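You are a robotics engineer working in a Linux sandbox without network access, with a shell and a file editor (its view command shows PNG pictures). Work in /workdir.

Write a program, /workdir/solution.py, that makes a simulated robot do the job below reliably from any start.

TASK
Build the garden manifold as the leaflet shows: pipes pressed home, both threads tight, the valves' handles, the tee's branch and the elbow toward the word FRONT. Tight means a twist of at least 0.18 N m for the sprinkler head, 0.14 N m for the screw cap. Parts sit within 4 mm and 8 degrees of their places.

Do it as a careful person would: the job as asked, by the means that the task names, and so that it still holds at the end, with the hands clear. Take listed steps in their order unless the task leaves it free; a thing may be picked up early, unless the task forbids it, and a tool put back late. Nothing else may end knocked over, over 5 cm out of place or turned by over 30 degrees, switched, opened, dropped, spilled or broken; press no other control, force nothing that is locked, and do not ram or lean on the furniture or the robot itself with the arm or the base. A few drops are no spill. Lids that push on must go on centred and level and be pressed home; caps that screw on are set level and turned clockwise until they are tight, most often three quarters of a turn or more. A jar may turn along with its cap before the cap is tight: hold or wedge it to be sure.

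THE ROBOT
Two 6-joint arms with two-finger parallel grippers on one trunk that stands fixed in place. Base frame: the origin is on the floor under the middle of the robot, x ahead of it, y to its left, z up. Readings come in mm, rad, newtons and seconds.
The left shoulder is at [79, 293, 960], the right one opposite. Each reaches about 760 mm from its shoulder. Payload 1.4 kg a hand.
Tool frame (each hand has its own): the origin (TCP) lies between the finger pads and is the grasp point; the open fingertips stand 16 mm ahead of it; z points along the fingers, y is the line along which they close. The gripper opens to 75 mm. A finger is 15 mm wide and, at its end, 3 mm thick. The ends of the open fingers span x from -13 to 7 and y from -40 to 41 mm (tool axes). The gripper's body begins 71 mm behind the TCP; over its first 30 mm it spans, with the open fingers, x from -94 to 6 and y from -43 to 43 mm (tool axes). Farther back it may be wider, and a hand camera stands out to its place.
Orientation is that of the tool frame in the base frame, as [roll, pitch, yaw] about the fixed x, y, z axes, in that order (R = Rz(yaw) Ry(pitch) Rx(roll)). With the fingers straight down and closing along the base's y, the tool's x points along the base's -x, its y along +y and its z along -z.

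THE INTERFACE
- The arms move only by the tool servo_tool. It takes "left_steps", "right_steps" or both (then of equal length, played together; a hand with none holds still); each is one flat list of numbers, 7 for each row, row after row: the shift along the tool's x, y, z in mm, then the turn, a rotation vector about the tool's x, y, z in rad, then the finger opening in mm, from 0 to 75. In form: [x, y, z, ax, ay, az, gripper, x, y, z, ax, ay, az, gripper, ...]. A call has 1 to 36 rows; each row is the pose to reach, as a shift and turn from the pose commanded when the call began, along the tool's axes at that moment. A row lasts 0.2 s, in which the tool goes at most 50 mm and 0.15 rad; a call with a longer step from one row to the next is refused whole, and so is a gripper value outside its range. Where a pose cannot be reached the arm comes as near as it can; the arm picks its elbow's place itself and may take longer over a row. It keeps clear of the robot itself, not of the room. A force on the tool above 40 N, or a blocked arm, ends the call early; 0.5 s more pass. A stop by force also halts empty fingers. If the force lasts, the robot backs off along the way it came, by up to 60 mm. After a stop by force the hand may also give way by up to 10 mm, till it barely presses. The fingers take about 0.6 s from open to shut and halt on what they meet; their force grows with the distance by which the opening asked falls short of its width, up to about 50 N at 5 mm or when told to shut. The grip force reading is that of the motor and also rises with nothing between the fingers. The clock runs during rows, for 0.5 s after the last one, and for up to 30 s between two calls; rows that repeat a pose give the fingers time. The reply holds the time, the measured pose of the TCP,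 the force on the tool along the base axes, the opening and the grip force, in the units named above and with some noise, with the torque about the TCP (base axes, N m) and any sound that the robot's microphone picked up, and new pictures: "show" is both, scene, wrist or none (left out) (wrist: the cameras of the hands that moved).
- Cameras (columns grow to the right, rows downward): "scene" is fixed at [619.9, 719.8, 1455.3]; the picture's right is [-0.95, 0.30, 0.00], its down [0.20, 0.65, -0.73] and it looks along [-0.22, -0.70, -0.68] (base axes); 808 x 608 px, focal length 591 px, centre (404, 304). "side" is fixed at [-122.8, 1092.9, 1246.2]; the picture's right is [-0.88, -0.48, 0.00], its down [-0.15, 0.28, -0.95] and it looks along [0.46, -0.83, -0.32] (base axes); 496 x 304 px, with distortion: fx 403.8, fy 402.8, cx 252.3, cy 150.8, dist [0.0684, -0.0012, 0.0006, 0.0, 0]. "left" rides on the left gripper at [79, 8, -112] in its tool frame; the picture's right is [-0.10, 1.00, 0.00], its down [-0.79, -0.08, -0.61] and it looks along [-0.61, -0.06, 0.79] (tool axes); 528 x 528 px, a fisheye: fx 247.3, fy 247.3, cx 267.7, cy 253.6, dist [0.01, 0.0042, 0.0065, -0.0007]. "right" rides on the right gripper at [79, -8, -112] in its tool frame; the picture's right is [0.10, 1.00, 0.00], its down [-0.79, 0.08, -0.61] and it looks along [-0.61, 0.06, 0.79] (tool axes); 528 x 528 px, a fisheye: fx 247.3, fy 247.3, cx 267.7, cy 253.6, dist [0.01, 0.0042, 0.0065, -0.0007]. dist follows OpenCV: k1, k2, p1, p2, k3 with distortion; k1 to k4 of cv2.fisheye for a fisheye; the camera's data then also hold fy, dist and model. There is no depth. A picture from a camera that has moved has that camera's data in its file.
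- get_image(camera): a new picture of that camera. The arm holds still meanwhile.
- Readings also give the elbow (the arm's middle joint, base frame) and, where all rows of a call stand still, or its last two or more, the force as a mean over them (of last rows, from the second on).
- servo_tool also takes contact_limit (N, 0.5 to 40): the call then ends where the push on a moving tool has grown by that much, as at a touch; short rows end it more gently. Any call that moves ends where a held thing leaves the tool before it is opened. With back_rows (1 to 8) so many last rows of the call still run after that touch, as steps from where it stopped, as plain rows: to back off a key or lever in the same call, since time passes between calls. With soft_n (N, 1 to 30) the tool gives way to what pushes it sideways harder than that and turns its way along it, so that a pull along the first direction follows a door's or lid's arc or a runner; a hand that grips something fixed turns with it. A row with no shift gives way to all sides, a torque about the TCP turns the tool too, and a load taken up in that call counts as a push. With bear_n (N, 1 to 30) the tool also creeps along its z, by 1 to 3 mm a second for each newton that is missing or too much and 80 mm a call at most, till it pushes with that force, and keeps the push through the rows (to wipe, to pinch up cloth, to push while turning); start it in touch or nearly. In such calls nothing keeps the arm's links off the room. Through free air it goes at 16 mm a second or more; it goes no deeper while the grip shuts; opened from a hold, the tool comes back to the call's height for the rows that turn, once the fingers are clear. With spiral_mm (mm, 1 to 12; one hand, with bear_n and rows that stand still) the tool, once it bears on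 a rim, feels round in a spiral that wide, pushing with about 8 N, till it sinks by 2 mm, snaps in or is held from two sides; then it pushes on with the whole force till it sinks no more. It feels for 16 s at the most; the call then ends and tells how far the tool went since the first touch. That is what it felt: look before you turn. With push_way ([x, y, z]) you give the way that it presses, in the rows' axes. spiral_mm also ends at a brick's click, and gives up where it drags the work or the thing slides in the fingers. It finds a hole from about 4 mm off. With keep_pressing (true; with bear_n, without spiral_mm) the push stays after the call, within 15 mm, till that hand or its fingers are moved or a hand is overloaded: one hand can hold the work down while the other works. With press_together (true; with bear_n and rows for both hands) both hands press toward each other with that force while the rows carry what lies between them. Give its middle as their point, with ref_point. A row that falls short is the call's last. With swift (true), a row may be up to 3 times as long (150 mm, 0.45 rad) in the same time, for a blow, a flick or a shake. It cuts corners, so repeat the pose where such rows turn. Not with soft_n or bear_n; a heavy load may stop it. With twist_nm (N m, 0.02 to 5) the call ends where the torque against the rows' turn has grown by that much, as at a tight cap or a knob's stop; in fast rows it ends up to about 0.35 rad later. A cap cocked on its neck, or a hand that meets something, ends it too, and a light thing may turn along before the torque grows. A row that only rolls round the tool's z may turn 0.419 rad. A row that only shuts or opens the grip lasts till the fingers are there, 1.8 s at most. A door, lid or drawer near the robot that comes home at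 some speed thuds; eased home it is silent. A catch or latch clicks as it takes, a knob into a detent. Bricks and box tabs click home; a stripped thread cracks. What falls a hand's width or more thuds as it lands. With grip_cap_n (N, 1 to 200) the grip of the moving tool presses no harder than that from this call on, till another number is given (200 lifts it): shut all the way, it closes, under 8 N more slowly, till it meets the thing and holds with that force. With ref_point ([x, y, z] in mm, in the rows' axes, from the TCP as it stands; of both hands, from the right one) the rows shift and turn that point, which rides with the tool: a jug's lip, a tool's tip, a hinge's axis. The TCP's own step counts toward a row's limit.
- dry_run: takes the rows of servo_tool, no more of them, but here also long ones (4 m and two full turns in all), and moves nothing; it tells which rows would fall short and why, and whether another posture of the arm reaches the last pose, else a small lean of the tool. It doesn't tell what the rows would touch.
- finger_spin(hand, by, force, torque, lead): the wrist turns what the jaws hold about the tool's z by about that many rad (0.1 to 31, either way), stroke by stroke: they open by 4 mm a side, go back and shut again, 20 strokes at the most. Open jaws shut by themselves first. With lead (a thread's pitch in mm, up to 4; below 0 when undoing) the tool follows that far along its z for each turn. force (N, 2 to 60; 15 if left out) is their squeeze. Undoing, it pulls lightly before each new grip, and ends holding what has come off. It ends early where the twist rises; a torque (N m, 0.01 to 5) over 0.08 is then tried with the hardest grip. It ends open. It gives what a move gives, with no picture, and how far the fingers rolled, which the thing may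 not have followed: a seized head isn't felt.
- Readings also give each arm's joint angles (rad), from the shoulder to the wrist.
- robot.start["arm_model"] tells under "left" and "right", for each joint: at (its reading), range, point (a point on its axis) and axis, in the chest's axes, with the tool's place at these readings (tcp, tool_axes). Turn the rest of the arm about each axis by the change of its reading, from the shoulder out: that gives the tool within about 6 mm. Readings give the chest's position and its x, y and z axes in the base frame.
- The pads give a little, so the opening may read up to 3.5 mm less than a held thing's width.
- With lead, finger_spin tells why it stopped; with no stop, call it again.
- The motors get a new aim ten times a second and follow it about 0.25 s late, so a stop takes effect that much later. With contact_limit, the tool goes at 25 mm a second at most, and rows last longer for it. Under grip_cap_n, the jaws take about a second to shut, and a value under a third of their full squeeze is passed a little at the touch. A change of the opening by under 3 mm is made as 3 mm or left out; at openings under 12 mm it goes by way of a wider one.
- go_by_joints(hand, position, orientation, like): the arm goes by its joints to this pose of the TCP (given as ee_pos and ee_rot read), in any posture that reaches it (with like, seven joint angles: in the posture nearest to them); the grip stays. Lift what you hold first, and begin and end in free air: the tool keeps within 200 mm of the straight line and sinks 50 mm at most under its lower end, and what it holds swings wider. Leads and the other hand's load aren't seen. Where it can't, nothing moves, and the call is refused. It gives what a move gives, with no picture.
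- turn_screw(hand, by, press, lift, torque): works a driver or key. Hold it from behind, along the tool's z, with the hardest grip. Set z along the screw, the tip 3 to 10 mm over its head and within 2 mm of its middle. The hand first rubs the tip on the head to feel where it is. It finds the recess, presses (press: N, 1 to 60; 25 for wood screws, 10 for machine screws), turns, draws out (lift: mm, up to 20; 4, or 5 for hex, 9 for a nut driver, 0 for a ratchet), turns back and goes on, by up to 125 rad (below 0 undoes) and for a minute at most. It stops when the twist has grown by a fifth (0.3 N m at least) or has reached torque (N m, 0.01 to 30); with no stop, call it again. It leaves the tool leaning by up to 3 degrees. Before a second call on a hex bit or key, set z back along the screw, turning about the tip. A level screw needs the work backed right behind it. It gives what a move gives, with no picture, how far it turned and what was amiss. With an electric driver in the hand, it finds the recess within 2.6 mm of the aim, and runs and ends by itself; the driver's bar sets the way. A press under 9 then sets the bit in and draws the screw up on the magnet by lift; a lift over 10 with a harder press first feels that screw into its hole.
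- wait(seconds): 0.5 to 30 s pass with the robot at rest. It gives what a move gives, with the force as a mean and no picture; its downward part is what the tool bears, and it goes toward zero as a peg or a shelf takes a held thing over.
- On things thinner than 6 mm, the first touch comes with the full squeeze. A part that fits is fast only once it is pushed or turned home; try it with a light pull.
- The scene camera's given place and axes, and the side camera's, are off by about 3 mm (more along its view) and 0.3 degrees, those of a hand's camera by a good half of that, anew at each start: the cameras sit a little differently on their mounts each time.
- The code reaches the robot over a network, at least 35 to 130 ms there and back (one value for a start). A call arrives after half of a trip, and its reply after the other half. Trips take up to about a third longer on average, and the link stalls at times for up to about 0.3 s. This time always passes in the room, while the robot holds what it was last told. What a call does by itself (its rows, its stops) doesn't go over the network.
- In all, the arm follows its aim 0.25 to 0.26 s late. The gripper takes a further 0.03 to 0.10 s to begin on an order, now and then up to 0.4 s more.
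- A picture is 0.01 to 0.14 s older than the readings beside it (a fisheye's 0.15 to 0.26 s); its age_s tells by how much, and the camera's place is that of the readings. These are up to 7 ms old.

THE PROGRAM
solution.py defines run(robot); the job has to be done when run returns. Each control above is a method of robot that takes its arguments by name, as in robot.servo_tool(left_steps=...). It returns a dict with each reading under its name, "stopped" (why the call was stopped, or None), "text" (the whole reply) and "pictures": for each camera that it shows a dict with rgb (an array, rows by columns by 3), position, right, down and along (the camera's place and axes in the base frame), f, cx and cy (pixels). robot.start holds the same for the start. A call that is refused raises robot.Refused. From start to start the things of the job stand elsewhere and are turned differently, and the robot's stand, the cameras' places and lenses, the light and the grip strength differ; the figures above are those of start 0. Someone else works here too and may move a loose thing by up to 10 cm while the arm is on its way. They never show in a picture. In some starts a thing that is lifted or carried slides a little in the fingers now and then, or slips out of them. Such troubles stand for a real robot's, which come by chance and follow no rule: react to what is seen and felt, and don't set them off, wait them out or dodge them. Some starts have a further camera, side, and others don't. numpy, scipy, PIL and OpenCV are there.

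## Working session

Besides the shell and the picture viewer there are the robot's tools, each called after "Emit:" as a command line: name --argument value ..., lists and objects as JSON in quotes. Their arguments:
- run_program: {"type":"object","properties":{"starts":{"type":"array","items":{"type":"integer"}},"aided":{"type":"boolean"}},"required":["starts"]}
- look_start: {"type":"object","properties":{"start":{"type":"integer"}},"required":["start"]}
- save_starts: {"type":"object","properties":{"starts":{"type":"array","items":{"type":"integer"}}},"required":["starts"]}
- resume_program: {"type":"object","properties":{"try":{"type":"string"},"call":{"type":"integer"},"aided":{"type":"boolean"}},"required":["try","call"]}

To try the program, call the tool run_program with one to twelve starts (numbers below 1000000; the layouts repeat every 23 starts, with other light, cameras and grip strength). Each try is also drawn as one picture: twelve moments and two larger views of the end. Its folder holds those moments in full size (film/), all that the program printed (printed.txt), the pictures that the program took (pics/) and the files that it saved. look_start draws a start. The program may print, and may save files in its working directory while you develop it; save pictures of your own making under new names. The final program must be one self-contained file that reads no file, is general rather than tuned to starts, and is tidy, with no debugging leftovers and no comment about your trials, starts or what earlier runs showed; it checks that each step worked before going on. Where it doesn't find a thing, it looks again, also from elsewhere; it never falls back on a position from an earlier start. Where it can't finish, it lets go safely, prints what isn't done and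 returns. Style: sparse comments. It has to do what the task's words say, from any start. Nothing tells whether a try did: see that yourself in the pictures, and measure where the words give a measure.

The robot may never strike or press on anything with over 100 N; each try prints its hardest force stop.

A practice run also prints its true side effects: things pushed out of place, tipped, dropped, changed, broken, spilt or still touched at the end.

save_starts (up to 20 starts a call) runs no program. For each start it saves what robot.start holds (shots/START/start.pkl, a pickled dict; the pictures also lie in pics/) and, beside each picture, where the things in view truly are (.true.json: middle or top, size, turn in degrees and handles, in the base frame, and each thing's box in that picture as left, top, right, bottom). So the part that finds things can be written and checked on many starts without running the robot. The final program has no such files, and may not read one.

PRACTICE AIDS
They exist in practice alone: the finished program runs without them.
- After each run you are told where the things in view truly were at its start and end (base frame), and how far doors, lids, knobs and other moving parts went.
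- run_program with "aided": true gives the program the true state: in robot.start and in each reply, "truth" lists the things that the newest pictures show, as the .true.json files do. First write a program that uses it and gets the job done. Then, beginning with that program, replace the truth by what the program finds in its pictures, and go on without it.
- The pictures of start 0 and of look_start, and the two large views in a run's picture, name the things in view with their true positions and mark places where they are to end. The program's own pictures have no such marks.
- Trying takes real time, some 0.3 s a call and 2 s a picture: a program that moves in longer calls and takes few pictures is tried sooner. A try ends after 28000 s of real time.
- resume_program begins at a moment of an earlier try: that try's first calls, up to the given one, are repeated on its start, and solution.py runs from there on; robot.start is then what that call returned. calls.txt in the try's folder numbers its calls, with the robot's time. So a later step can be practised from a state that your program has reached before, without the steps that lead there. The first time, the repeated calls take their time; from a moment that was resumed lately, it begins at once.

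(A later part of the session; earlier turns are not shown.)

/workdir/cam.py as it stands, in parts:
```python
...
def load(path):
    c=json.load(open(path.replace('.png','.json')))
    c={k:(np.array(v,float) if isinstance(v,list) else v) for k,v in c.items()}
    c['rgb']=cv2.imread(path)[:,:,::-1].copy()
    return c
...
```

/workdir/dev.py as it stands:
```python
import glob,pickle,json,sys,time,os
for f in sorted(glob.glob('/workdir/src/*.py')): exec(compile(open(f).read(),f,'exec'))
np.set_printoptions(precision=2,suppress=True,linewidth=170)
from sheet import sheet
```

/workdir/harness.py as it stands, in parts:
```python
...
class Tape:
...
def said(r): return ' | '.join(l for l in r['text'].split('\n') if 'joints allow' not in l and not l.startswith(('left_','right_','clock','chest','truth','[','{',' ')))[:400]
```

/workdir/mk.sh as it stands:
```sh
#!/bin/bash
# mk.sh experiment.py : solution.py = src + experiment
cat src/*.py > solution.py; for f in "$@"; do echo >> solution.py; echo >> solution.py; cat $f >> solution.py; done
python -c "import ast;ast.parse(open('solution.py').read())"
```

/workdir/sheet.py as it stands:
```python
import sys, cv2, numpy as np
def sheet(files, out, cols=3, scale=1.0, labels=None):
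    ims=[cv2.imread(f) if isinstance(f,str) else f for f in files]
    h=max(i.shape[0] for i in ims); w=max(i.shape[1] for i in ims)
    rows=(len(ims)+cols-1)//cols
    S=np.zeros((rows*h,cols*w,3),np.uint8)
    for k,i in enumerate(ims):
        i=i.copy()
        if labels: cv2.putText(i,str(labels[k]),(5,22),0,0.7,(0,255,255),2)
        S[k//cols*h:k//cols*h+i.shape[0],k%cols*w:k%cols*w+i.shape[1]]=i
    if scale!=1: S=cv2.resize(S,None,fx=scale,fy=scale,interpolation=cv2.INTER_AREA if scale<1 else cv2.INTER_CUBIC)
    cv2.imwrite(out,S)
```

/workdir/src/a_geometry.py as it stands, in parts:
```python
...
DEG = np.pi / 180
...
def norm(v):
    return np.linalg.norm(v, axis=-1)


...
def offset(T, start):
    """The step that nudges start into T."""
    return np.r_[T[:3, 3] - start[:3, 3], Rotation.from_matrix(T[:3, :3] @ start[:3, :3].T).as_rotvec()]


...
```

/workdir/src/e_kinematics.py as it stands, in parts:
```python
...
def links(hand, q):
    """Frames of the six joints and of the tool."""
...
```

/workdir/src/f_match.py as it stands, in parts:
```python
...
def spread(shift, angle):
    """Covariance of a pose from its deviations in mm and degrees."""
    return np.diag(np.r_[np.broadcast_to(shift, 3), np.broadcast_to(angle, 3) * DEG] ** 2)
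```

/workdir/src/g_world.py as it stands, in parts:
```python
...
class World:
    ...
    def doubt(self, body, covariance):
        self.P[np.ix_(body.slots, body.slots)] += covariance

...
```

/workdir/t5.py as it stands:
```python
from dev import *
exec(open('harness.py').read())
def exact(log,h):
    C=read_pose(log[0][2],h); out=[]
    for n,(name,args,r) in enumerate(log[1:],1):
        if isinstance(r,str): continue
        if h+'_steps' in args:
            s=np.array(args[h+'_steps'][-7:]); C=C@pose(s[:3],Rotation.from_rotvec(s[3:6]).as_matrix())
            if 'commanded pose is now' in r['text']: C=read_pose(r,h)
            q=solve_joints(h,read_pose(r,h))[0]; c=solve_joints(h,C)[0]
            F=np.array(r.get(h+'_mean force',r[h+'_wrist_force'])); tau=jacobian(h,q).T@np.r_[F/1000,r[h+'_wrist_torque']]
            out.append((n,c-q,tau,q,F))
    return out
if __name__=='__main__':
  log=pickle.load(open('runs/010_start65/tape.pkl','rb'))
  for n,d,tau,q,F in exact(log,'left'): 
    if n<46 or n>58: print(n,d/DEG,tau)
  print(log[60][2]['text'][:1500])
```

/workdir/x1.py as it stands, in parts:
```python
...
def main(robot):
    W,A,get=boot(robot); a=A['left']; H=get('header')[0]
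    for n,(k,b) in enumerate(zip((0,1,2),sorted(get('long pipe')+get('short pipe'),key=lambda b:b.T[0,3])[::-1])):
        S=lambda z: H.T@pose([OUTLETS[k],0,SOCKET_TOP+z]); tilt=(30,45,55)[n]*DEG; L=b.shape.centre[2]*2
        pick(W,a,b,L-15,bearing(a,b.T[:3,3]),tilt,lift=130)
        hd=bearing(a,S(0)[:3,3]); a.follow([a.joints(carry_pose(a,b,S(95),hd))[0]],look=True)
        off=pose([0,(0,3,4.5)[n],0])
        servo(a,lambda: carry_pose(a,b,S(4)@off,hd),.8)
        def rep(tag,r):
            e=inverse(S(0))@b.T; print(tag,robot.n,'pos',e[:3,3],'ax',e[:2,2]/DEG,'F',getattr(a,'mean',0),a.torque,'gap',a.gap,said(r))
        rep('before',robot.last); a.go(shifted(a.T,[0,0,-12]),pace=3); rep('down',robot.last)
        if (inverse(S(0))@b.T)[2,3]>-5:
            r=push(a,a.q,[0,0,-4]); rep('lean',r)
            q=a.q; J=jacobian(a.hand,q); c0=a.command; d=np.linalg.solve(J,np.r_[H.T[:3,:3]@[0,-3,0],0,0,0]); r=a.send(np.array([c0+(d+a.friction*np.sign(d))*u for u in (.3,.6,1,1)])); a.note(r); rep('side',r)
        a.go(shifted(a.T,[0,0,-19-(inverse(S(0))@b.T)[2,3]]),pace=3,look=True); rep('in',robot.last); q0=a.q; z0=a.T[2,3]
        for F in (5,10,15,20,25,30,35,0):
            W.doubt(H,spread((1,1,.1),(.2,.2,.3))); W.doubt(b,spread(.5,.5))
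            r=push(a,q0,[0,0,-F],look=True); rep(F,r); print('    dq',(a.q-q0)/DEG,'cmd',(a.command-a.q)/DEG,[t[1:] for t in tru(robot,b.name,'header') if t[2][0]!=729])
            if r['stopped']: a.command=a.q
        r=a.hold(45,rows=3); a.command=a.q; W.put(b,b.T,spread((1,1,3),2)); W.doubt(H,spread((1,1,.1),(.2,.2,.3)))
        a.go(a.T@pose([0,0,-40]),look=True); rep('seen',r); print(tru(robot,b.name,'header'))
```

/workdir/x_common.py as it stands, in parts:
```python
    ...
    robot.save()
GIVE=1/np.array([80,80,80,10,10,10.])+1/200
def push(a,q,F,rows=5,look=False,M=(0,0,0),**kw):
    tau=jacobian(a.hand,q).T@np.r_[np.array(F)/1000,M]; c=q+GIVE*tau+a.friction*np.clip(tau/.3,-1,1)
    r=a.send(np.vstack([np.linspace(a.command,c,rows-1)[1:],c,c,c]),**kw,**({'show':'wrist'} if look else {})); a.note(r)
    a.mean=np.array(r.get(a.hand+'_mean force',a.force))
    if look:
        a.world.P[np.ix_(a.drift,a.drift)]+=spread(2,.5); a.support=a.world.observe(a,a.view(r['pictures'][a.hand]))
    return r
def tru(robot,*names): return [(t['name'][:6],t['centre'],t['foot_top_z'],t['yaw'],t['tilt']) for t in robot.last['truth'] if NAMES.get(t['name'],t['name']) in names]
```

Emit:
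run_program --starts '[65]' --aided true

```text
start 65: the program ran to its end; ended at 68 s after 31 calls; force stops 0; side effects: riser is still touched; picture: runs/011_start65/film.png
truly, at the start (base frame, mm): manifold header middle [451.0, -87.0, 767.0], turned -84.0 degrees; threaded adaptor middle [419.0, -378.0, 752.0], turned -90.0 degrees; rubber washer middle [327.0, -406.0, 738.0], turned -90.0 degrees; blue-handled stop valve middle [502.0, -406.0, 768.0], turned -90.0 degrees; red-handled stop valve middle [502.0, -461.0, 768.0], turned -90.0 degrees; banded tee middle [498.0, -516.0, 768.0], turned -90.0 degrees; hose tail middle [419.0, -433.0, 756.0], turned -90.0 degrees; spout elbow middle [404.0, -488.0, 756.0], turned -90.0 degrees; stop end middle [360.0, -590.0, 733.0], turned -2.0 degrees; long pipe middle [509.0, 262.0, 786.0], turned -90.0 degrees; short pipe middle [446.0, 262.0, 769.0], turned -90.0 degrees; short pipe middle [413.0, 198.0, 769.0], turned -90.0 degrees; long pipe middle [476.0, 198.0, 786.0], turned -90.0 degrees; sprinkler head middle [327.0, -461.0, 751.0], turned -90.0 degrees; screw cap middle [501.0, -581.0, 735.0], turned -138.0 degrees; stub pipe middle [320.0, 262.0, 760.0], turned -90.0 degrees
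truly, at the end (base frame, mm): manifold header middle [451.0, -87.0, 767.0], turned -84.0 degrees; threaded adaptor middle [419.0, -378.0, 752.0], turned -90.0 degrees; rubber washer middle [327.0, -406.0, 738.0], turned -90.0 degrees; blue-handled stop valve middle [502.0, -406.0, 768.0], turned -90.0 degrees; red-handled stop valve middle [502.0, -461.0, 768.0], turned -90.0 degrees; banded tee middle [498.0, -516.0, 768.0], turned -90.0 degrees; hose tail middle [419.0, -433.0, 756.0], turned -90.0 degrees; spout elbow middle [404.0, -488.0, 756.0], turned -90.0 degrees; stop end middle [360.0, -590.0, 733.0], turned -2.0 degrees; long pipe middle [434.0, 83.0, 828.0], turned -116.0 degrees; short pipe middle [446.0, 262.0, 769.0], turned -90.0 degrees; short pipe middle [413.0, 198.0, 769.0], turned -90.0 degrees; long pipe middle [476.0, 198.0, 786.0], turned -90.0 degrees; sprinkler head middle [327.0, -461.0, 751.0], turned -90.0 degrees; screw cap middle [501.0, -581.0, 735.0], turned -138.0 degrees; stub pipe middle [320.0, 262.0, 760.0], turned -90.0 degrees
[451.0, -87.0, 767.0], [720.0, 813.0], -84.0, 0), ([434.0, 83.0, 829.0], [771.0, 886.0], -116.0, 0)]
15 27 pos [ -0.26  -0.77 -21.37] ax [-0.11 -0.34] F [-0.04  0.15 20.73] [0.03 0.08 0.  ] gap 20.9 
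    dq [ 0.09  0.78  0.72 -0.01 -0.43  0.17] cmd [-0.09  6.16  4.66  9.47  0.37 -0.16] [([451.0, -87.0, 767.0], [720.0, 813.0], -84.0, 0), ([434.0, 82.0, 828.0], [771.0, 886.0], -116.0, 0)]
20 28 pos [ -0.61  -1.06 -22.29] ax [ 0.02 -0.27] F [ 0.54 -0.49 24.29] [-0.14  0.   -0.11] gap 20.9 heard: snap
    dq [ 0.02  1.66  0.75  0.1  -0.45  0.23] cmd [-0.02  7.37  6.28 12.37  0.38 -0.23] [([451.0, -87.0, 767.0], [720.0, 813.0], -84.0, 0), ([434.0, 83.0, 828.0], [770.0, 885.0], -116.0, 0)]
25 29 pos [ -0.67  -1.01 -22.37] ax [ 0.01 -0.31] F [ 0.92 -1.34 31.26] [-0.08  0.12 -0.12] gap 20.9 
    dq [ 0.01  1.8   0.92 -0.03 -0.71  0.19] cmd [-0.01  9.33  7.77 15.52  0.62 -0.18] [([451.0, -87.0, 767.0], [720.0, 813.0], -84.0, 0), ([434.0, 83.0, 828.0], [770.0, 885.0], -116.0, 0)]
30 30 pos [ -1.94  -1.01 -12.92] ax [-0.98 -0.64] F [ 2.24 -1.   36.74] [ 0.15  0.14 -0.05] gap 20.9 stops so far: 1 | stopped in row 5 (left hand): the arm was blocked; the commanded pose is now the measured one
    dq [ 0.04  0.38  0.6  -0.87 -0.38 -0.13] cmd [-0.04 12.84  9.74 19.37  0.28  0.14] [([451.0, -87.0, 767.0], [720.0, 813.0], -84.0, 0), ([434.0, 83.0, 828.0], [770.0, 885.0], -116.0, 0)]
Traceback (most recent call last):
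  File "solution.py", line 944, in run
    try: main(robot)
         ~~~~^^^^^^^
  File "solution.py", line 976, in main
    r=push(a,q0,[0,0,-F],look=True); rep(F,r); print('    dq',(a.q-q0)/DEG,'cmd',(a.command-a.q)/DEG,[t[1:] for t in tru(robot,b.name,'header') if t[2][0]!=729])
  File "solution.py", line 950, in push
    r=a.send(np.vstack([np.linspace(a.command,c,rows-1)[1:],c,c,c]),**kw,**({'show':'wrist'} if look else {})); a.note(r)
  File "solution.py", line 783, in send
    return self.robot.servo_tool(**{self.hand + '_steps': np.round(rows, 5).ravel().tolist()}, **options)
           ~~~~~~~~~~~~~~~~~~~~~^^^^^^^^^^^^^^^^^^^^^^^^^^^^^^^^^^^^^^^^^^^^^^^^^^^^^^^^^^^^^^^^^^^^^^^^^
  File "solution.py", line 876, in call
    try: r=getattr(self.robot,name)(**args)
           ~~~~~~~~~~~~~~~~~~~~~~~~^^^^^^^^
Refused: row 1 steps farther than a row can; nothing moved
```

```bash
cd /workdir && grep -v servo runs/011_start65/printed.txt | cut -c1-230 | head -64
```

```text
gripped 19 20.9 51.1 [-1.6  0.3  1.1]
lifted 20 20.9 [-0.2  0.7 -0.5] [-0.61  0.52 -0.18] [ 0.16 -0.24 -0.01] (np.float64(0.511734228486752), np.float64(315.87569115971803))
before 22 pos [-0.21 -0.05  4.5 ] ax [-0.12 -0.15] F 0 [0.05 0.02 0.02] gap 20.9 
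down 23 pos [-0.45 -0.19 -5.5 ] ax [0.03 0.01] F 0 [-0.02  0.04  0.  ] gap 20.9 
in 24 pos [  0.07  -0.09 -20.07] ax [-0.14 -0.19] F 0 [0.   0.02 0.  ] gap 20.9 
5 25 pos [ -0.06  -0.53 -21.34] ax [-0.05 -0.24] F [0.41 0.12 7.92] [0.04 0.05 0.01] gap 20.9 
    dq [ 0.01  0.42  0.09 -0.11 -0.03  0.04] cmd [-0.01  2.33  1.98  3.54  0.01 -0.04] [([451.0, -87.0, 767.0], [720.0, 813.0], -84.0, 0), ([434.0, 82.0, 829.0], [771.0, 886.0], -116.0, 0)]
10 26 pos [ -0.21  -0.67 -21.32] ax [-0.1  -0.28] F [ 0.32 -0.07 13.27] [0.01 0.02 0.01] gap 20.9 
    dq [ 0.01  0.55  0.32 -0.07 -0.12  0.18] cmd [-0.01  4.3   3.41  6.51  0.09 -0.18] [([451.0, -87.0, 767.0], [720.0, 813.0], -84.0, 0), ([434.0, 83.0, 829.0], [771.0, 886.0], -116.0, 0)]
15 27 pos [ -0.26  -0.77 -21.37] ax [-0.11 -0.34] F [-0.04  0.15 20.73] [0.03 0.08 0.  ] gap 20.9 
    dq [ 0.09  0.78  0.72 -0.01 -0.43  0.17] cmd [-0.09  6.16  4.66  9.47  0.37 -0.16] [([451.0, -87.0, 767.0], [720.0, 813.0], -84.0, 0), ([434.0, 82.0, 828.0], [771.0, 886.0], -116.0, 0)]
20 28 pos [ -0.61  -1.06 -22.29] ax [ 0.02 -0.27] F [ 0.54 -0.49 24.29] [-0.14  0.   -0.11] gap 20.9 heard: snap
    dq [ 0.02  1.66  0.75  0.1  -0.45  0.23] cmd [-0.02  7.37  6.28 12.37  0.38 -0.23] [([451.0, -87.0, 767.0], [720.0, 813.0], -84.0, 0), ([434.0, 83.0, 828.0], [770.0, 885.0], -116.0, 0)]
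25 29 pos [ -0.67  -1.01 -22.37] ax [ 0.01 -0.31] F [ 0.92 -1.34 31.26] [-0.08  0.12 -0.12] gap 20.9 
    dq [ 0.01  1.8   0.92 -0.03 -0.71  0.19] cmd [-0.01  9.33  7.77 15.52  0.62 -0.18] [([451.0, -87.0, 767.0], [720.0, 813.0], -84.0, 0), ([434.0, 83.0, 828.0], [770.0, 885.0], -116.0, 0)]
30 30 pos [ -1.94  -1.01 -12.92] ax [-0.98 -0.64] F [ 2.24 -1.   36.74] [ 0.15  0.14 -0.05] gap 20.9 stops so far: 1 | stopped in row 5 (left hand): the arm was blocked; the commanded pose is now the measured one
    dq [ 0.04  0.38  0.6  -0.87 -0.38 -0.13] cmd [-0.04 12.84  9.74 19.37  0.28  0.14] [([451.0, -87.0, 767.0], [720.0, 813.0], -84.0, 0), ([434.0, 83.0, 828.0], [770.0, 885.0], -116.0, 0)]
Traceback (most recent call last):
  File "solution.py", line 944, in run
    try: main(robot)
         ~~~~^^^^^^^
  File "solution.py", line 976, in main
    r=push(a,q0,[0,0,-F],look=True); rep(F,r); print('    dq',(a.q-q0)/DEG,'cmd',(a.command-a.q)/DEG,[t[1:] for t in tru(robot,b.name,'header') if t[2][0]!=729])
  File "solution.py", line 950, in push
    r=a.send(np.vstack([np.linspace(a.command,c,rows-1)[1:],c,c,c]),**kw,**({'show':'wrist'} if look else {})); a.note(r)
  File "solution.py", line 783, in send
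  File "solution.py", line 876, in call
    try: r=getattr(self.robot,name)(**args)
           ~~~~~~~~~~~~~~~~~~~~~~~~^^^^^^^^
Refused: row 1 steps farther than a row can; nothing moved
```

```bash
cd /workdir
python - <<'E'
s=open('x_common.py').read()
s=s.replace("GIVE=1/np.array([80,80,80,10,10,10.])+1/200","GIVE=1/np.array([80,80,80,11,11,11.])+1/450").replace("c=q+GIVE*tau+a.friction*np.clip(tau/.3,-1,1)","c=q+GIVE*tau")
s=s.replace("    a.mean=np","    if r['stopped']: a.command=a.q\n    a.mean=np")
open('x_common.py','w').write(s)
s=open('x1.py').read()
s=s.replace("tilt=(30,45,55)[n]*DEG","tilt=(55,45,65)[n]*DEG").replace("(5,10,15,20,25,30,35,0)","(10,15,18,21,24,27,30,33,36,39,0)")
s=s.replace("r=push(a,q0,[0,0,-F],look=True); rep(F,r); print('    dq',(a.q-q0)/DEG,'cmd',(a.command-a.q)/DEG,[t[1:] for t in tru(robot,b.name,'header') if t[2][0]!=729])",
"c0=a.command; r=push(a,q0,[0,0,-F],rows=5 if F else 12); e=offset(links('left',a.command)[6],links('left',a.q)[6]); print(F,a.mean,'cmd',(a.command-a.q)/DEG,round(norm(e[:3])),round(norm(e[3:])/DEG),said(r)[:80])")
s=s.replace("if r['stopped']: a.command=a.q\n","if r['stopped']: break\n").replace("W.doubt(H,spread((1,1,.1),(.2,.2,.3))); W.doubt(b,spread(.5,.5))","")
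open('x1.py','w').write(s)
E
./mk.sh harness.py x_common.py x1.py
```

```text
(no output)
```

Emit:
run_program --starts '[55,60]' --aided true

```text
start 55: the program ran to its end; ended at 165 s after 78 calls; force stops 0; side effects: none; picture: runs/012_start55/film.png
truly, at the start (base frame, mm): manifold header middle [499.0, -37.0, 767.0], turned -93.0 degrees; threaded adaptor middle [438.0, -327.0, 752.0], turned -46.0 degrees; rubber washer middle [377.0, -356.0, 738.0], turned -90.0 degrees; blue-handled stop valve middle [552.0, -356.0, 768.0], turned -90.0 degrees; red-handled stop valve middle [552.0, -411.0, 768.0], turned -90.0 degrees; banded tee middle [548.0, -466.0, 768.0], turned -90.0 degrees; hose tail middle [469.0, -383.0, 756.0], turned -90.0 degrees; spout elbow middle [454.0, -438.0, 756.0], turned -90.0 degrees; stop end middle [325.0, -291.0, 734.0], turned -124.0 degrees; long pipe middle [559.0, 312.0, 786.0], turned -90.0 degrees; short pipe middle [496.0, 312.0, 769.0], turned -90.0 degrees; short pipe middle [463.0, 248.0, 769.0], turned -90.0 degrees; long pipe middle [526.0, 248.0, 786.0], turned -90.0 degrees; sprinkler head middle [377.0, -411.0, 751.0], turned -90.0 degrees; screw cap middle [391.0, -492.0, 738.0], turned 29.0 degrees; stub pipe middle [370.0, 312.0, 760.0], turned -90.0 degrees
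truly, at the end (base frame, mm): manifold header middle [489.0, -130.0, 767.0], turned -91.0 degrees; threaded adaptor middle [439.0, -390.0, 752.0], turned -48.0 degrees; rubber washer middle [377.0, -417.0, 738.0], turned -92.0 degrees; blue-handled stop valve middle [552.0, -426.0, 768.0], turned -93.0 degrees; red-handled stop valve middle [549.0, -480.0, 768.0], turned -93.0 degrees; banded tee middle [500.0, -572.0, 742.0], turned -10.0 degrees; hose tail middle [467.0, -449.0, 756.0], turned -92.0 degrees; spout elbow middle [449.0, -504.0, 756.0], turned -93.0 degrees; stop end middle [325.0, -291.0, 734.0], turned -124.0 degrees; long pipe middle [491.0, 40.0, 828.0], turned -111.0 degrees; short pipe middle [572.0, -27.0, 751.0], turned -78.0 degrees; short pipe middle [464.0, 248.0, 769.0], turned -90.0 degrees; long pipe middle [591.0, -9.0, 731.0], turned 180.0 degrees; sprinkler head middle [374.0, -471.0, 751.0], turned -93.0 degrees; screw cap middle [385.0, -553.0, 738.0], turned 26.0 degrees; stub pipe middle [371.0, 312.0, 760.0], turned -91.0 degrees
[-0.05 -0.06  0.02] gap 20.7 stops so far: 2 | stopped in row 6 (left hand): the arm was blocked; the commanded pose is now the measured one
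side 52 pos [6.2  3.73 1.96] ax [-1.16 -1.71] F [4.15 0.35 9.48] [ 0.02 -0.03 -0.01] gap 20.7 stops so far: 2
in 53 pos [12.11 11.75 -8.91] ax [-2.2  -3.47] F [4.15 0.35 9.48] [0.02 0.11 0.  ] gap 20.7 stops so far: 2
10 [ 1.07  0.78 13.31] cmd [ 0.22  3.95  3.08  8.25  0.24 -0.85] 89 15 stops so far: 2
15 [ 0.6   1.1  18.28] cmd [0. 0. 0. 0. 0. 0.] 0 0 stops so far: 3 | stopped in row 6 (left hand): the arm was blocked (hand on som
seen 57 pos [ 12.59  13.45 -10.25] ax [-3.65 -3.43] F [ 0.6   1.1  18.28] [-0.02 -0.06  0.02] gap 44.9 stops so far: 3
[('manifo', [484.0, -134.0, 767.0], [720.0, 813.0], -90.0, 0), ('long p', [483.0, 36.0, 828.0], [770.0, 885.0], -110.0, 0), ('long p', [591.0, -9.0, 731.0], [718.0, 744.0], 180.0, 90)]
  servo 61 [-1.15  1.46 -0.58] [ 0.09 -0.08  0.47]  head:3
  servo 62 [-0.25 -0.15 -1.33] [-0.02  0.52 -0.08]  head:2
gripped 64 21.1 50.3 [-0.3  0.   0.2]
lifted 65 21.1 [-0.3  0.6 -1.8] [-1.4  -0.6   1.21] [ 0.06 -0.87 -0.15] (np.float64(0.4004938335698801), np.float64(264.7613875818407))
  servo 67 [ 1.42 -2.97  2.76] [ 0.32 -0.36 -0.33]  head:3 shor:53
  servo 68 [-1.02 -2.77  0.83] [-0.07 -0.07 -0.34]  head:4 shor:51
  servo 69 [-0.26 -2.31  1.09] [-0.28 -0.35 -0.17]  head:4 shor:54
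  servo 70 [-1.7  -1.93 -0.1 ] [ 0.11  0.01 -0.5 ]  head:3 shor:49
  servo 71 [-1.49 -1.72 -0.68] [ 0.14  0.15 -0.32]  head:3 shor:50
before 71 pos [1.65 2.93 3.3 ] ax [0.14 0.16] F [ 0.6   1.1  18.28] [0.14 0.03 0.02] gap 21.1 stops so far: 3
down 72 pos [4.1  7.12 0.94] ax [-0.6  -0.77] F [ 0.6   1.1  18.28] [0.09 0.09 0.02] gap 21.1 stops so far: 3
lean 73 pos [ 4.31  5.99 -0.97] ax [-0.72 -0.41] F [-0.55 -0.6   5.63] [0.08 0.1  0.01] gap 21.1 stops so far: 3
side 74 pos [ 4.8   5.88 -0.21] ax [-1.06 -0.64] F [-0.55 -0.6   5.63] [0.   0.04 0.02] gap 21.1 stops so far: 3
in 75 pos [ 9.72 18.05  3.85] ax [-2.43 -4.2 ] F [-0.55 -0.6   5.63] [0.54 0.17 0.25] gap 21.1 stops so far: 3
10 [ 1.12 -2.46 15.3 ] cmd [0. 0. 0. 0. 0. 0.] 0 0 stops so far: 4 | stopped in row 6 (left hand): the arm was blocked (hand on som
seen 78 pos [ 8.18 19.58  3.14] ax [-2.65 -4.6 ] F [ 1.12 -2.46 15.3 ] [ 0.    0.03 -0.02] gap 44.9 stops so far: 4
[('manifo', [489.0, -130.0, 767.0], [720.0, 813.0], -91.0, 0), ('short ', [572.0, -27.0, 751.0], [734.0, 769.0], -78.0, 86), ('short ', [464.0, 248.0, 769.0], [729.0, 809.0], -90.0, 0)]

start 60: the program ran to its end; ended at 152 s after 74 calls; force stops 0; side effects: none; picture: runs/012_start60/film.png
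truly, at the start (base frame, mm): manifold header middle [520.0, -40.0, 767.0], turned -90.0 degrees; threaded adaptor middle [414.0, -252.0, 743.0], turned -154.0 degrees; rubber washer middle [377.0, -356.0, 738.0], turned -90.0 degrees; blue-handled stop valve middle [552.0, -356.0, 768.0], turned -90.0 degrees; red-handled stop valve middle [552.0, -411.0, 768.0], turned -90.0 degrees; banded tee middle [548.0, -466.0, 768.0], turned -90.0 degrees; hose tail middle [491.0, -366.0, 756.0], turned -20.0 degrees; spout elbow middle [454.0, -438.0, 756.0], turned -90.0 degrees; stop end middle [430.0, -484.0, 744.0], turned -94.0 degrees; long pipe middle [541.0, 325.0, 786.0], turned -84.0 degrees; short pipe middle [478.0, 318.0, 769.0], turned -84.0 degrees; short pipe middle [451.0, 251.0, 769.0], turned -84.0 degrees; long pipe middle [514.0, 258.0, 786.0], turned -84.0 degrees; sprinkler head middle [377.0, -411.0, 751.0], turned -90.0 degrees; screw cap middle [365.0, -504.0, 738.0], turned 60.0 degrees; stub pipe middle [352.0, 306.0, 760.0], turned -84.0 degrees
truly, at the end (base frame, mm): manifold header middle [519.0, -41.0, 767.0], turned -90.0 degrees; threaded adaptor middle [414.0, -252.0, 743.0], turned -154.0 degrees; rubber washer middle [377.0, -356.0, 738.0], turned -90.0 degrees; blue-handled stop valve middle [552.0, -356.0, 768.0], turned -90.0 degrees; red-handled stop valve middle [552.0, -411.0, 768.0], turned -90.0 degrees; banded tee middle [548.0, -466.0, 768.0], turned -90.0 degrees; hose tail middle [491.0, -366.0, 756.0], turned -20.0 degrees; spout elbow middle [454.0, -438.0, 756.0], turned -90.0 degrees; stop end middle [430.0, -484.0, 744.0], turned -94.0 degrees; long pipe middle [518.0, 129.0, 829.0], turned -110.0 degrees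; short pipe middle [568.0, -72.0, 751.0], turned -138.0 degrees; short pipe middle [451.0, 251.0, 769.0], turned -84.0 degrees; long pipe middle [582.0, -33.0, 731.0], turned 0.0 degrees; sprinkler head middle [377.0, -411.0, 751.0], turned -90.0 degrees; screw cap middle [365.0, -504.0, 738.0], turned 60.0 degrees; stub pipe middle [353.0, 305.0, 760.0], turned -85.0 degrees
 [-0.29  1.51  2.28] ax [0.18 0.1 ] F [-0.42  0.   15.87] [0.   0.   0.02] gap 20.8 stops so far: 1
down 49 pos [ 2.84  8.13 -0.6 ] ax [-0.46 -0.96] F [-0.42  0.   15.87] [ 0.04  0.07 -0.04] gap 20.8 stops so far: 1
lean 50 pos [ 2.78  7.5  -1.54] ax [-0.39 -0.89] F [-0.37  0.14  6.24] [-0.01  0.11 -0.01] gap 20.8 stops so far: 1
side 51 pos [ 3.03  7.08 -1.19] ax [-0.54 -1.08] F [-0.37  0.14  6.24] [0.   0.01 0.  ] gap 20.8 stops so far: 1
in 52 pos [ 9.14 19.27  0.13] ax [-2.09 -3.74] F [-0.37  0.14  6.24] [0.17 0.25 0.06] gap 20.8 stops so far: 1
10 [-0.67  0.54 15.6 ] cmd [ 0.24  4.09  2.83  8.99  0.05 -0.19] 92 16 stops so far: 1
15 [-1.51  0.06 20.  ] cmd [0. 0. 0. 0. 0. 0.] 0 0 stops so far: 2 | stopped in row 6 (left hand): the arm was blocked; the command
seen 56 pos [ 8.39 20.29 -2.08] ax [-3.55 -1.09] F [-1.51  0.06 20.  ] [-0.02 -0.03  0.01] gap 44.7 stops so far: 2
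[('manifo', [519.0, -41.0, 767.0], [720.0, 813.0], -90.0, 0), ('long p', [518.0, 129.0, 829.0], [771.0, 886.0], -110.0, 0), ('long p', [580.0, -34.0, 731.0], [715.0, 747.0], 0.0, 90)]
  servo 60 [ 0.36 -1.14  1.12] [-0.31  0.04 -0.19]  head:0
  servo 61 [ 0.18  0.25 -0.34] [ 0.21 -0.    0.  ]  head:0
gripped 63 20.8 49.8 [-0.2  0.2  0.8]
lifted 64 20.8 [ 0.  -0.5 -1.5] [-0.03  0.55  0.21] [-0.02 -0.18  0.08] (np.float64(0.6247762664519585), np.float64(258.1071994131374))
  servo 66 [0.73 0.03 1.62] [ 1.1   0.65 -0.26]  head:68 shor:67
  servo 67 [ 0.44 -0.37  0.83] [ 0.28  0.04 -0.07]  head:70 shor:70
before 67 pos [0.06 4.89 4.83] ax [0.28 0.04] F [-1.51  0.06 20.  ] [ 0.01 -0.02  0.01] gap 20.8 stops so far: 2
down 68 pos [3.07 8.21 0.25] ax [-0.45 -0.92] F [-1.51  0.06 20.  ] [ 0.01  0.06 -0.02] gap 20.8 stops so far: 2
lean 69 pos [ 3.03  7.25 -1.22] ax [-0.42 -0.74] F [ 0.63 -0.21  4.68] [0.03 0.03 0.01] gap 20.8 stops so far: 2
side 70 pos [ 3.35  6.82 -0.84] ax [-0.85 -1.54] F [ 0.63 -0.21  4.68] [-0.01 -0.09 -0.03] gap 20.8 stops so far: 2
in 71 pos [ 8.38 14.83  0.66] ax [-2.26 -3.62] F [ 0.63 -0.21  4.68] [0.12 0.22 0.01] gap 20.8 stops so far: 2
10 [-0.61  0.51 13.4 ] cmd [0. 0. 0. 0. 0. 0.] 0 0 stops so far: 3 | stopped in row 6 (left hand): the arm was blocked; the command
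seen 74 pos [ 8.49 14.32  0.42] ax [-1.97 -3.01] F [-0.61  0.51 13.4 ] [ 0.    0.   -0.01] gap 44.7 stops so far: 3
[('manifo', [519.0, -41.0, 767.0], [720.0, 813.0], -90.0, 0), ('short ', [568.0, -72.0, 751.0], [734.0, 769.0], -138.0, 87), ('short ', [451.0, 251.0, 769.0], [729.0, 809.0], -84.0, 0)]
```

```bash
cd /workdir && for s in 55 60; do grep -v -e servo -e gripped -e lifted runs/012_start$s/printed.txt | cut -c1-170 | head -52; done
```

```text
before 27 pos [-1.96  1.59  3.69] ax [ 0.3 -0.1] F 0 [-0.02  0.01 -0.03] gap 21.1 
down 28 pos [ 0.75  1.74 -5.82] ax [-0.15  0.19] F 0 [ 0.01  0.03 -0.01] gap 21.1 
in 29 pos [  0.62   1.3  -15.06] ax [-0.16  0.1 ] F 0 [0.02 0.1  0.  ] gap 21.1 
10 [-0.29 -0.39  9.98] cmd [ 0.06  3.05  2.19  9.66  0.03 -0.32] 80 15 heard: snap
15 [-0.84  0.04 16.49] cmd [-0.05  4.82  3.65 14.11  0.2  -0.35] 122 23 
18 [-2.32 -0.01 20.48] cmd [0. 0. 0. 0. 0. 0.] 0 0 stops so far: 1 | stopped in row 6 (left hand): the arm was blocked; the command
seen 34 pos [ -1.17  -4.77 -24.45] ax [0.1  1.04] F [-2.32 -0.01 20.48] [ 0.   -0.04 -0.02] gap 44.9 stops so far: 1
[('manifo', [499.0, -37.0, 767.0], [720.0, 813.0], -93.0, 0), ('long p', [507.0, 133.0, 828.0], [770.0, 885.0], -113.0, 0), ('long p', [526.0, 248.0, 786.0], [729.0, 844.
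before 49 pos [11.17 11.17 13.36] ax [-1.75 -1.69] F [-2.32 -0.01 20.48] [ 0.   -0.32  0.02] gap 20.7 stops so far: 1
down 50 pos [10.47 11.59  9.38] ax [-1.81 -2.14] F [-2.32 -0.01 20.48] [ 0.25 -0.06 -0.01] gap 20.7 stops so far: 1
lean 51 pos [5.89 3.81 1.13] ax [-1.15 -1.39] F [4.15 0.35 9.48] [-0.05 -0.06  0.02] gap 20.7 stops so far: 2 | stopped in row 6 (left hand): the arm was blocked; the com
side 52 pos [6.2  3.73 1.96] ax [-1.16 -1.71] F [4.15 0.35 9.48] [ 0.02 -0.03 -0.01] gap 20.7 stops so far: 2
in 53 pos [12.11 11.75 -8.91] ax [-2.2  -3.47] F [4.15 0.35 9.48] [0.02 0.11 0.  ] gap 20.7 stops so far: 2
10 [ 1.07  0.78 13.31] cmd [ 0.22  3.95  3.08  8.25  0.24 -0.85] 89 15 stops so far: 2
15 [ 0.6   1.1  18.28] cmd [0. 0. 0. 0. 0. 0.] 0 0 stops so far: 3 | stopped in row 6 (left hand): the arm was blocked (hand on som
seen 57 pos [ 12.59  13.45 -10.25] ax [-3.65 -3.43] F [ 0.6   1.1  18.28] [-0.02 -0.06  0.02] gap 44.9 stops so far: 3
[('manifo', [484.0, -134.0, 767.0], [720.0, 813.0], -90.0, 0), ('long p', [483.0, 36.0, 828.0], [770.0, 885.0], -110.0, 0), ('long p', [591.0, -9.0, 731.0], [718.0, 744.0
before 71 pos [1.65 2.93 3.3 ] ax [0.14 0.16] F [ 0.6   1.1  18.28] [0.14 0.03 0.02] gap 21.1 stops so far: 3
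down 72 pos [4.1  7.12 0.94] ax [-0.6  -0.77] F [ 0.6   1.1  18.28] [0.09 0.09 0.02] gap 21.1 stops so far: 3
lean 73 pos [ 4.31  5.99 -0.97] ax [-0.72 -0.41] F [-0.55 -0.6   5.63] [0.08 0.1  0.01] gap 21.1 stops so far: 3
side 74 pos [ 4.8   5.88 -0.21] ax [-1.06 -0.64] F [-0.55 -0.6   5.63] [0.   0.04 0.02] gap 21.1 stops so far: 3
in 75 pos [ 9.72 18.05  3.85] ax [-2.43 -4.2 ] F [-0.55 -0.6   5.63] [0.54 0.17 0.25] gap 21.1 stops so far: 3
10 [ 1.12 -2.46 15.3 ] cmd [0. 0. 0. 0. 0. 0.] 0 0 stops so far: 4 | stopped in row 6 (left hand): the arm was blocked (hand on som
seen 78 pos [ 8.18 19.58  3.14] ax [-2.65 -4.6 ] F [ 1.12 -2.46 15.3 ] [ 0.    0.03 -0.02] gap 44.9 stops so far: 4
[('manifo', [489.0, -130.0, 767.0], [720.0, 813.0], -91.0, 0), ('short ', [572.0, -27.0, 751.0], [734.0, 769.0], -78.0, 86), ('short ', [464.0, 248.0, 769.0], [729.0, 809
before 25 pos [-0.27 -0.59  3.74] ax [-0.1   0.14] F 0 [ 0.   -0.02 -0.02] gap 21.1 
down 26 pos [ 0.76  3.43 -1.  ] ax [-0.21 -0.64] F 0 [0.12 0.37 0.  ] gap 21.1 
lean 27 pos [ -2.28  -8.55 -17.31] ax [0.56 1.72] F [ 1.3  -0.34  0.92] [-0.04 -0.1  -0.01] gap 20.8 
side 28 pos [ -2.85  -8.39 -18.85] ax [0.4  1.37] F [ 1.3  -0.34  0.92] [-0.06 -0.13 -0.03] gap 20.8 
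in 29 pos [ -2.7   -7.41 -19.62] ax [0.33 1.15] F [ 1.3  -0.34  0.92] [0.03 0.01 0.03] gap 20.8 
10 [ 1.5  -0.81  9.35] cmd [0.03 3.57 2.83 9.02 0.33 0.18] 87 15 
15 [-0.42  0.   15.87] cmd [0. 0. 0. 0. 0. 0.] 0 0 stops so far: 1 | stopped in row 6 (left hand): the arm was blocked; the command
seen 33 pos [ -2.08  -6.57 -22.83] ax [0.56 1.79] F [-0.42  0.   15.87] [-0.03 -0.01 -0.04] gap 45.0 stops so far: 1
[('manifo', [519.0, -40.0, 767.0], [720.0, 813.0], -90.0, 0), ('long p', [518.0, 130.0, 829.0], [771.0, 886.0], -105.0, 0), ('long p', [514.0, 258.0, 786.0], [729.0, 844.
before 48 pos [-0.29  1.51  2.28] ax [0.18 0.1 ] F [-0.42  0.   15.87] [0.   0.   0.02] gap 20.8 stops so far: 1
down 49 pos [ 2.84  8.13 -0.6 ] ax [-0.46 -0.96] F [-0.42  0.   15.87] [ 0.04  0.07 -0.04] gap 20.8 stops so far: 1
lean 50 pos [ 2.78  7.5  -1.54] ax [-0.39 -0.89] F [-0.37  0.14  6.24] [-0.01  0.11 -0.01] gap 20.8 stops so far: 1
side 51 pos [ 3.03  7.08 -1.19] ax [-0.54 -1.08] F [-0.37  0.14  6.24] [0.   0.01 0.  ] gap 20.8 stops so far: 1
in 52 pos [ 9.14 19.27  0.13] ax [-2.09 -3.74] F [-0.37  0.14  6.24] [0.17 0.25 0.06] gap 20.8 stops so far: 1
10 [-0.67  0.54 15.6 ] cmd [ 0.24  4.09  2.83  8.99  0.05 -0.19] 92 16 stops so far: 1
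15 [-1.51  0.06 20.  ] cmd [0. 0. 0. 0. 0. 0.] 0 0 stops so far: 2 | stopped in row 6 (left hand): the arm was blocked; the command
seen 56 pos [ 8.39 20.29 -2.08] ax [-3.55 -1.09] F [-1.51  0.06 20.  ] [-0.02 -0.03  0.01] gap 44.7 stops so far: 2
[('manifo', [519.0, -41.0, 767.0], [720.0, 813.0], -90.0, 0), ('long p', [518.0, 129.0, 829.0], [771.0, 886.0], -110.0, 0), ('long p', [580.0, -34.0, 731.0], [715.0, 747.
before 67 pos [0.06 4.89 4.83] ax [0.28 0.04] F [-1.51  0.06 20.  ] [ 0.01 -0.02  0.01] gap 20.8 stops so far: 2
down 68 pos [3.07 8.21 0.25] ax [-0.45 -0.92] F [-1.51  0.06 20.  ] [ 0.01  0.06 -0.02] gap 20.8 stops so far: 2
lean 69 pos [ 3.03  7.25 -1.22] ax [-0.42 -0.74] F [ 0.63 -0.21  4.68] [0.03 0.03 0.01] gap 20.8 stops so far: 2
side 70 pos [ 3.35  6.82 -0.84] ax [-0.85 -1.54] F [ 0.63 -0.21  4.68] [-0.01 -0.09 -0.03] gap 20.8 stops so far: 2
in 71 pos [ 8.38 14.83  0.66] ax [-2.26 -3.62] F [ 0.63 -0.21  4.68] [0.12 0.22 0.01] gap 20.8 stops so far: 2
10 [-0.61  0.51 13.4 ] cmd [0. 0. 0. 0. 0. 0.] 0 0 stops so far: 3 | stopped in row 6 (left hand): the arm was blocked; the command
seen 74 pos [ 8.49 14.32  0.42] ax [-1.97 -3.01] F [-0.61  0.51 13.4 ] [ 0.    0.   -0.01] gap 44.7 stops so far: 3
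[('manifo', [519.0, -41.0, 767.0], [720.0, 813.0], -90.0, 0), ('short ', [568.0, -72.0, 751.0], [734.0, 769.0], -138.0, 87), ('short ', [451.0, 251.0, 769.0], [729.0, 809
```

```bash
cd /workdir && sed -i 's/out=\[\]; Rp=C/out=[]; Rp=C; g=75; t=0/' t5.py && python t5.py 011_start65 012_start55 012_start60
```

```text
011_start65
25 1.9 6 [-24.  16. -31.] 42 8 [0.1  2.38 1.73 3.57 0.23 0.02] [0.41, 0.12, 7.92] [1.3, -0.4, 8.2] 
26 2.0 6 [-46.  30. -53.] 76 14 [ 0.1   4.34  3.15  6.55  0.29 -0.1 ] [0.32, -0.07, 13.27] [0.4, -0.8, 13.7] 
27 1.9 6 [-68.  44. -70.] 107 20 [ 0.03  6.2   4.4   9.52  0.57 -0.06] [-0.04, 0.15, 20.73] [-0.3, 0.2, 21.1] 
28 2.0 6 [-92.  60. -80.] 136 26 [ 0.1   7.4   6.02 12.43  0.56 -0.11] [0.54, -0.49, 24.29] [0.6, -0.5, 25.2] heard: snap
29 1.9 6 [-118.   76.  -92.] 167 32 [ 0.12  9.35  7.5  15.59  0.78 -0.05] [0.92, -1.34, 31.26] [1.3, -1.1, 30.7] 
30 1.7 6 [-144.   93. -101.] 199 39 [ 0.12 11.43  9.15 18.62  0.75 -0.04] [2.24, -1.0, 36.74] [-1.5, 1.7, 7.7] stops so far: 1 | stopped in row 5 (left hand): the arm was blocked; the commanded pose is
012_start55
30 1.9 6 [-47.  20. -63.] 81 14 [ 0.1   3.54  2.58  8.21  0.35 -0.3 ] [-0.29, -0.39, 9.98] [-0.6, 0.2, 10.0] heard: snap
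31 1.8 6 [-77.  32. -90.] 123 22 [ 0.    5.39  3.96 12.67  0.51 -0.29] [-0.84, 0.04, 16.49] [-0.7, -0.4, 16.7] 
32 2.3 6 [ -98.   40. -106.] 149 27 [ 0.    6.6   4.87 15.5   0.51 -0.25] [-2.32, -0.01, 20.48] [-3.5, 1.3, 5.0] stops so far: 1 | stopped in row 6 (left hand): the arm was blocked; the commanded pose is
44 2.7 10 [ -1. -30.  22.] 37 7 [-1.45 -0.75 -1.14 -2.98 -4.11  2.12] [-1.85, 4.99, -2.05] [-1.4, 4.8, -1.4] stops so far: 1
45 2.9 11 [-13. -28.  -8.] 32 6 [-1.66  1.18  0.78 -2.74 -4.82  1.94] [-0.58, 5.49, 6.25] [-0.8, 4.9, 5.6] stops so far: 1
46 1.9 6 [-27. -14. -25.] 39 8 [-1.16  1.38  0.86  2.78 -4.87  1.23] [2.0, 3.27, 3.95] [1.5, 2.4, 4.4] stops so far: 1
47 1.7 5 [-40.  -4. -37.] 55 12 [-0.99  1.44  0.93  7.51 -4.88  1.62] [3.4, 2.11, 3.91] [4.1, 2.4, 3.2] stops so far: 1
48 1.8 5 [-45.   2. -41.] 61 13 [-0.97  1.68  1.    9.04 -3.71  1.43] [2.49, 1.91, 5.14] [3.3, 1.3, 4.3] stops so far: 1
49 1.7 5 [-55.  15. -54.] 79 15 [-0.91  1.7   2.51 10.87 -1.84  1.25] [4.83, -0.21, 7.14] [4.5, 0.2, 7.0] stops so far: 1
50 2.1 7 [-56.  12. -61.] 83 15 [-1.32  2.3   3.31  9.1  -2.    0.93] None [3.9, 0.9, 10.3] stops so far: 1
51 2.4 6 [-76.  25. -80.] 113 21 [-1.17  3.02  4.74 12.7  -2.29  1.04] [4.15, 0.35, 9.48] [1.1, 0.6, -0.3] stops so far: 2 | stopped in row 6 (left hand): the arm was blocked; the commanded pose is
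54 2.0 6 [-52.  35. -78.] 100 17 [ 0.23  4.52  3.32  9.47  0.48 -0.8 ] [1.07, 0.78, 13.31] [0.0, 0.1, 13.8] stops so far: 2
55 2.3 6 [ -82.   52. -108.] 145 25 [ 0.23  6.57  5.06 13.76  0.59 -0.8 ] [0.6, 1.1, 18.28] [-0.7, 0.7, 0.6] stops so far: 3 | stopped in row 6 (left hand): the arm was blocked (hand on something out
73 1.8 6 [-10.  17. -39.] 44 7 [ 0.47  2.22  0.87  3.77  0.96 -0.73] [-0.55, -0.6, 5.63] [-1.2, 0.2, 5.3] stops so far: 3
74 1.5 4 [-12.  17. -35.] 41 7 [ 0.24  1.3   1.64  3.68  1.14 -0.6 ] None [1.9, -1.0, 4.7] stops so far: 3
75 2.8 11 [ -2.   9. -30.] 32 4 [ 0.67  2.69  0.06  1.25 -0.21 -0.12] [-4.82, 2.11, 8.04] [-4.6, 0.6, 9.4] stops so far: 3
76 2.4 6 [ -54.   46. -120.] 139 23 [ 0.41  6.45  3.15 13.15  0.1   0.34] [1.12, -2.46, 15.3] [-0.1, -0.2, 0.7] stops so far: 4 | stopped in row 6 (left hand): the arm was blocked (hand on something out
012_start60
30 1.8 6 [-52.  20. -68.] 88 16 [-0.04  4.03  2.63  8.9   0.31  0.11] [1.5, -0.81, 9.35] [0.8, -0.7, 9.4] 
31 2.3 6 [-84.  32. -97.] 132 24 [-0.03  6.    4.19 13.43  0.36  0.06] [-0.42, 0.0, 15.87] [0.2, 0.0, 0.2] stops so far: 1 | stopped in row 6 (left hand): the arm was blocked; the commanded pose is
50 1.8 6 [-16.  10. -27.] 33 5 [ 0.15  1.29  1.55  2.51 -0.18 -0.33] [-0.37, 0.14, 6.24] [-0.6, -1.1, 6.2] stops so far: 1
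51 1.4 4 [-18.  10. -24.] 32 5 [-0.11  0.43  2.28  2.27  0.36  0.08] None [1.1, 0.2, 5.7] stops so far: 1
53 1.8 6 [-55.  34. -86.] 107 18 [ 0.24  5.06  3.58  9.47  0.16 -0.2 ] [-0.67, 0.54, 15.6] [-1.1, 1.0, 15.2] stops so far: 1
54 2.3 6 [ -85.   51. -117.] 153 26 [ 0.24  7.22  5.31 13.68  0.26 -0.24] [-1.51, 0.06, 20.0] [0.4, 0.1, 0.9] stops so far: 2 | stopped in row 6 (left hand): the arm was blocked; the commanded pose is
69 1.8 6 [-14.  13. -39.] 44 7 [ 0.11  1.82  1.04  4.21  0.18 -0.33] [0.63, -0.21, 4.68] [0.6, -0.3, 4.4] stops so far: 2
70 1.4 4 [-16.  12. -35.] 40 7 [-0.11  0.84  1.15  5.33  0.18  0.06] None [3.3, -1.4, 2.9] stops so far: 2
72 2.4 6 [ -55.   41. -118.] 136 22 [-0.09  5.81  3.24 13.16  0.23 -0.12] [-0.61, 0.51, 13.4] [-0.4, 0.4, -0.1] stops so far: 3 | stopped in row 6 (left hand): the arm was blocked; the commanded pose is
```

```bash
cd /workdir && python - <<'E'
from dev import *
exec(open('harness.py').read())
for f in ('012_start55','012_start60','011_start65'):
    log=pickle.load(open(f'runs/{f}/tape.pkl','rb'))
    for n,(name,args,r) in enumerate(log):
        if not isinstance(r,str) and r['stopped']: print(f,n,r['stopped'],log[n-1][2]['left_joint angles'],r['left_joint angles'],log[n-1][2]['left_ee_pos'],r['left_ee_pos'])
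E
```

```text
012_start55 32 stopped in row 6 (left hand): the arm was blocked; the commanded pose is now the measured one [0.37, 0.339, 0.0, 2.147, -0.293, 1.56, -0.019] [0.37, 0.332, 0.0, 2.147, -0.311, 1.564, -0.021] [502.1, 127.4, 875.9] [505.3, 126.8, 882.3]
012_start55 51 stopped in row 6 (left hand): the arm was blocked; the commanded pose is now the measured one [0.522, 0.443, 0.0, 1.766, 0.045, 1.513, -0.019] [0.525, 0.438, 0.0, 1.796, 0.037, 1.52, -0.017] [510.0, 31.1, 915.0] [503.8, 34.7, 906.6]
012_start55 55 stopped in row 6 (left hand): the arm was blocked (hand on something outside); the commanded pose is now the measured one [0.527, 0.463, 0.0, 1.847, -0.065, 1.522, 0.002] [0.524, 0.457, 0.0, 1.854, -0.091, 1.524, 0.002] [504.5, 31.5, 891.3] [508.5, 31.5, 895.8]
012_start55 76 stopped in row 6 (left hand): the arm was blocked (hand on something outside); the commanded pose is now the measured one [0.663, 0.63, 0.0, 2.002, -0.761, 1.562, -0.024] [0.67, 0.627, 0.0, 2.011, -0.773, 1.567, -0.059] [503.8, -47.8, 875.5] [502.6, -48.4, 876.6]
012_start60 31 stopped in row 6 (left hand): the arm was blocked; the commanded pose is now the measured one [0.354, 0.365, 0.0, 2.091, -0.246, 1.559, 0.03] [0.356, 0.367, 0.0, 2.087, -0.258, 1.559, 0.03] [511.7, 129.2, 877.2] [513.7, 127.7, 878.9]
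012_start60 54 stopped in row 6 (left hand): the arm was blocked; the commanded pose is now the measured one [0.508, 0.52, 0.0, 1.724, 0.009, 1.548, 0.037] [0.508, 0.517, 0.0, 1.726, -0.019, 1.548, 0.035] [528.2, 32.9, 897.7] [532.5, 31.0, 903.2]
012_start60 72 stopped in row 6 (left hand): the arm was blocked; the commanded pose is now the measured one [0.644, 0.693, 0.0, 1.946, -0.796, 1.573, 0.03] [0.649, 0.693, 0.0, 1.958, -0.833, 1.573, 0.03] [522.1, -48.7, 870.5] [520.6, -51.1, 874.3]
011_start65 30 stopped in row 5 (left hand): the arm was blocked; the commanded pose is now the measured one [0.555, 0.368, 0.0, 1.916, 0.3, 1.562, 0.007] [0.555, 0.344, 0.0, 1.909, 0.288, 1.569, 0.003] [424.0, 72.3, 864.0] [431.0, 69.6, 877.4]
```

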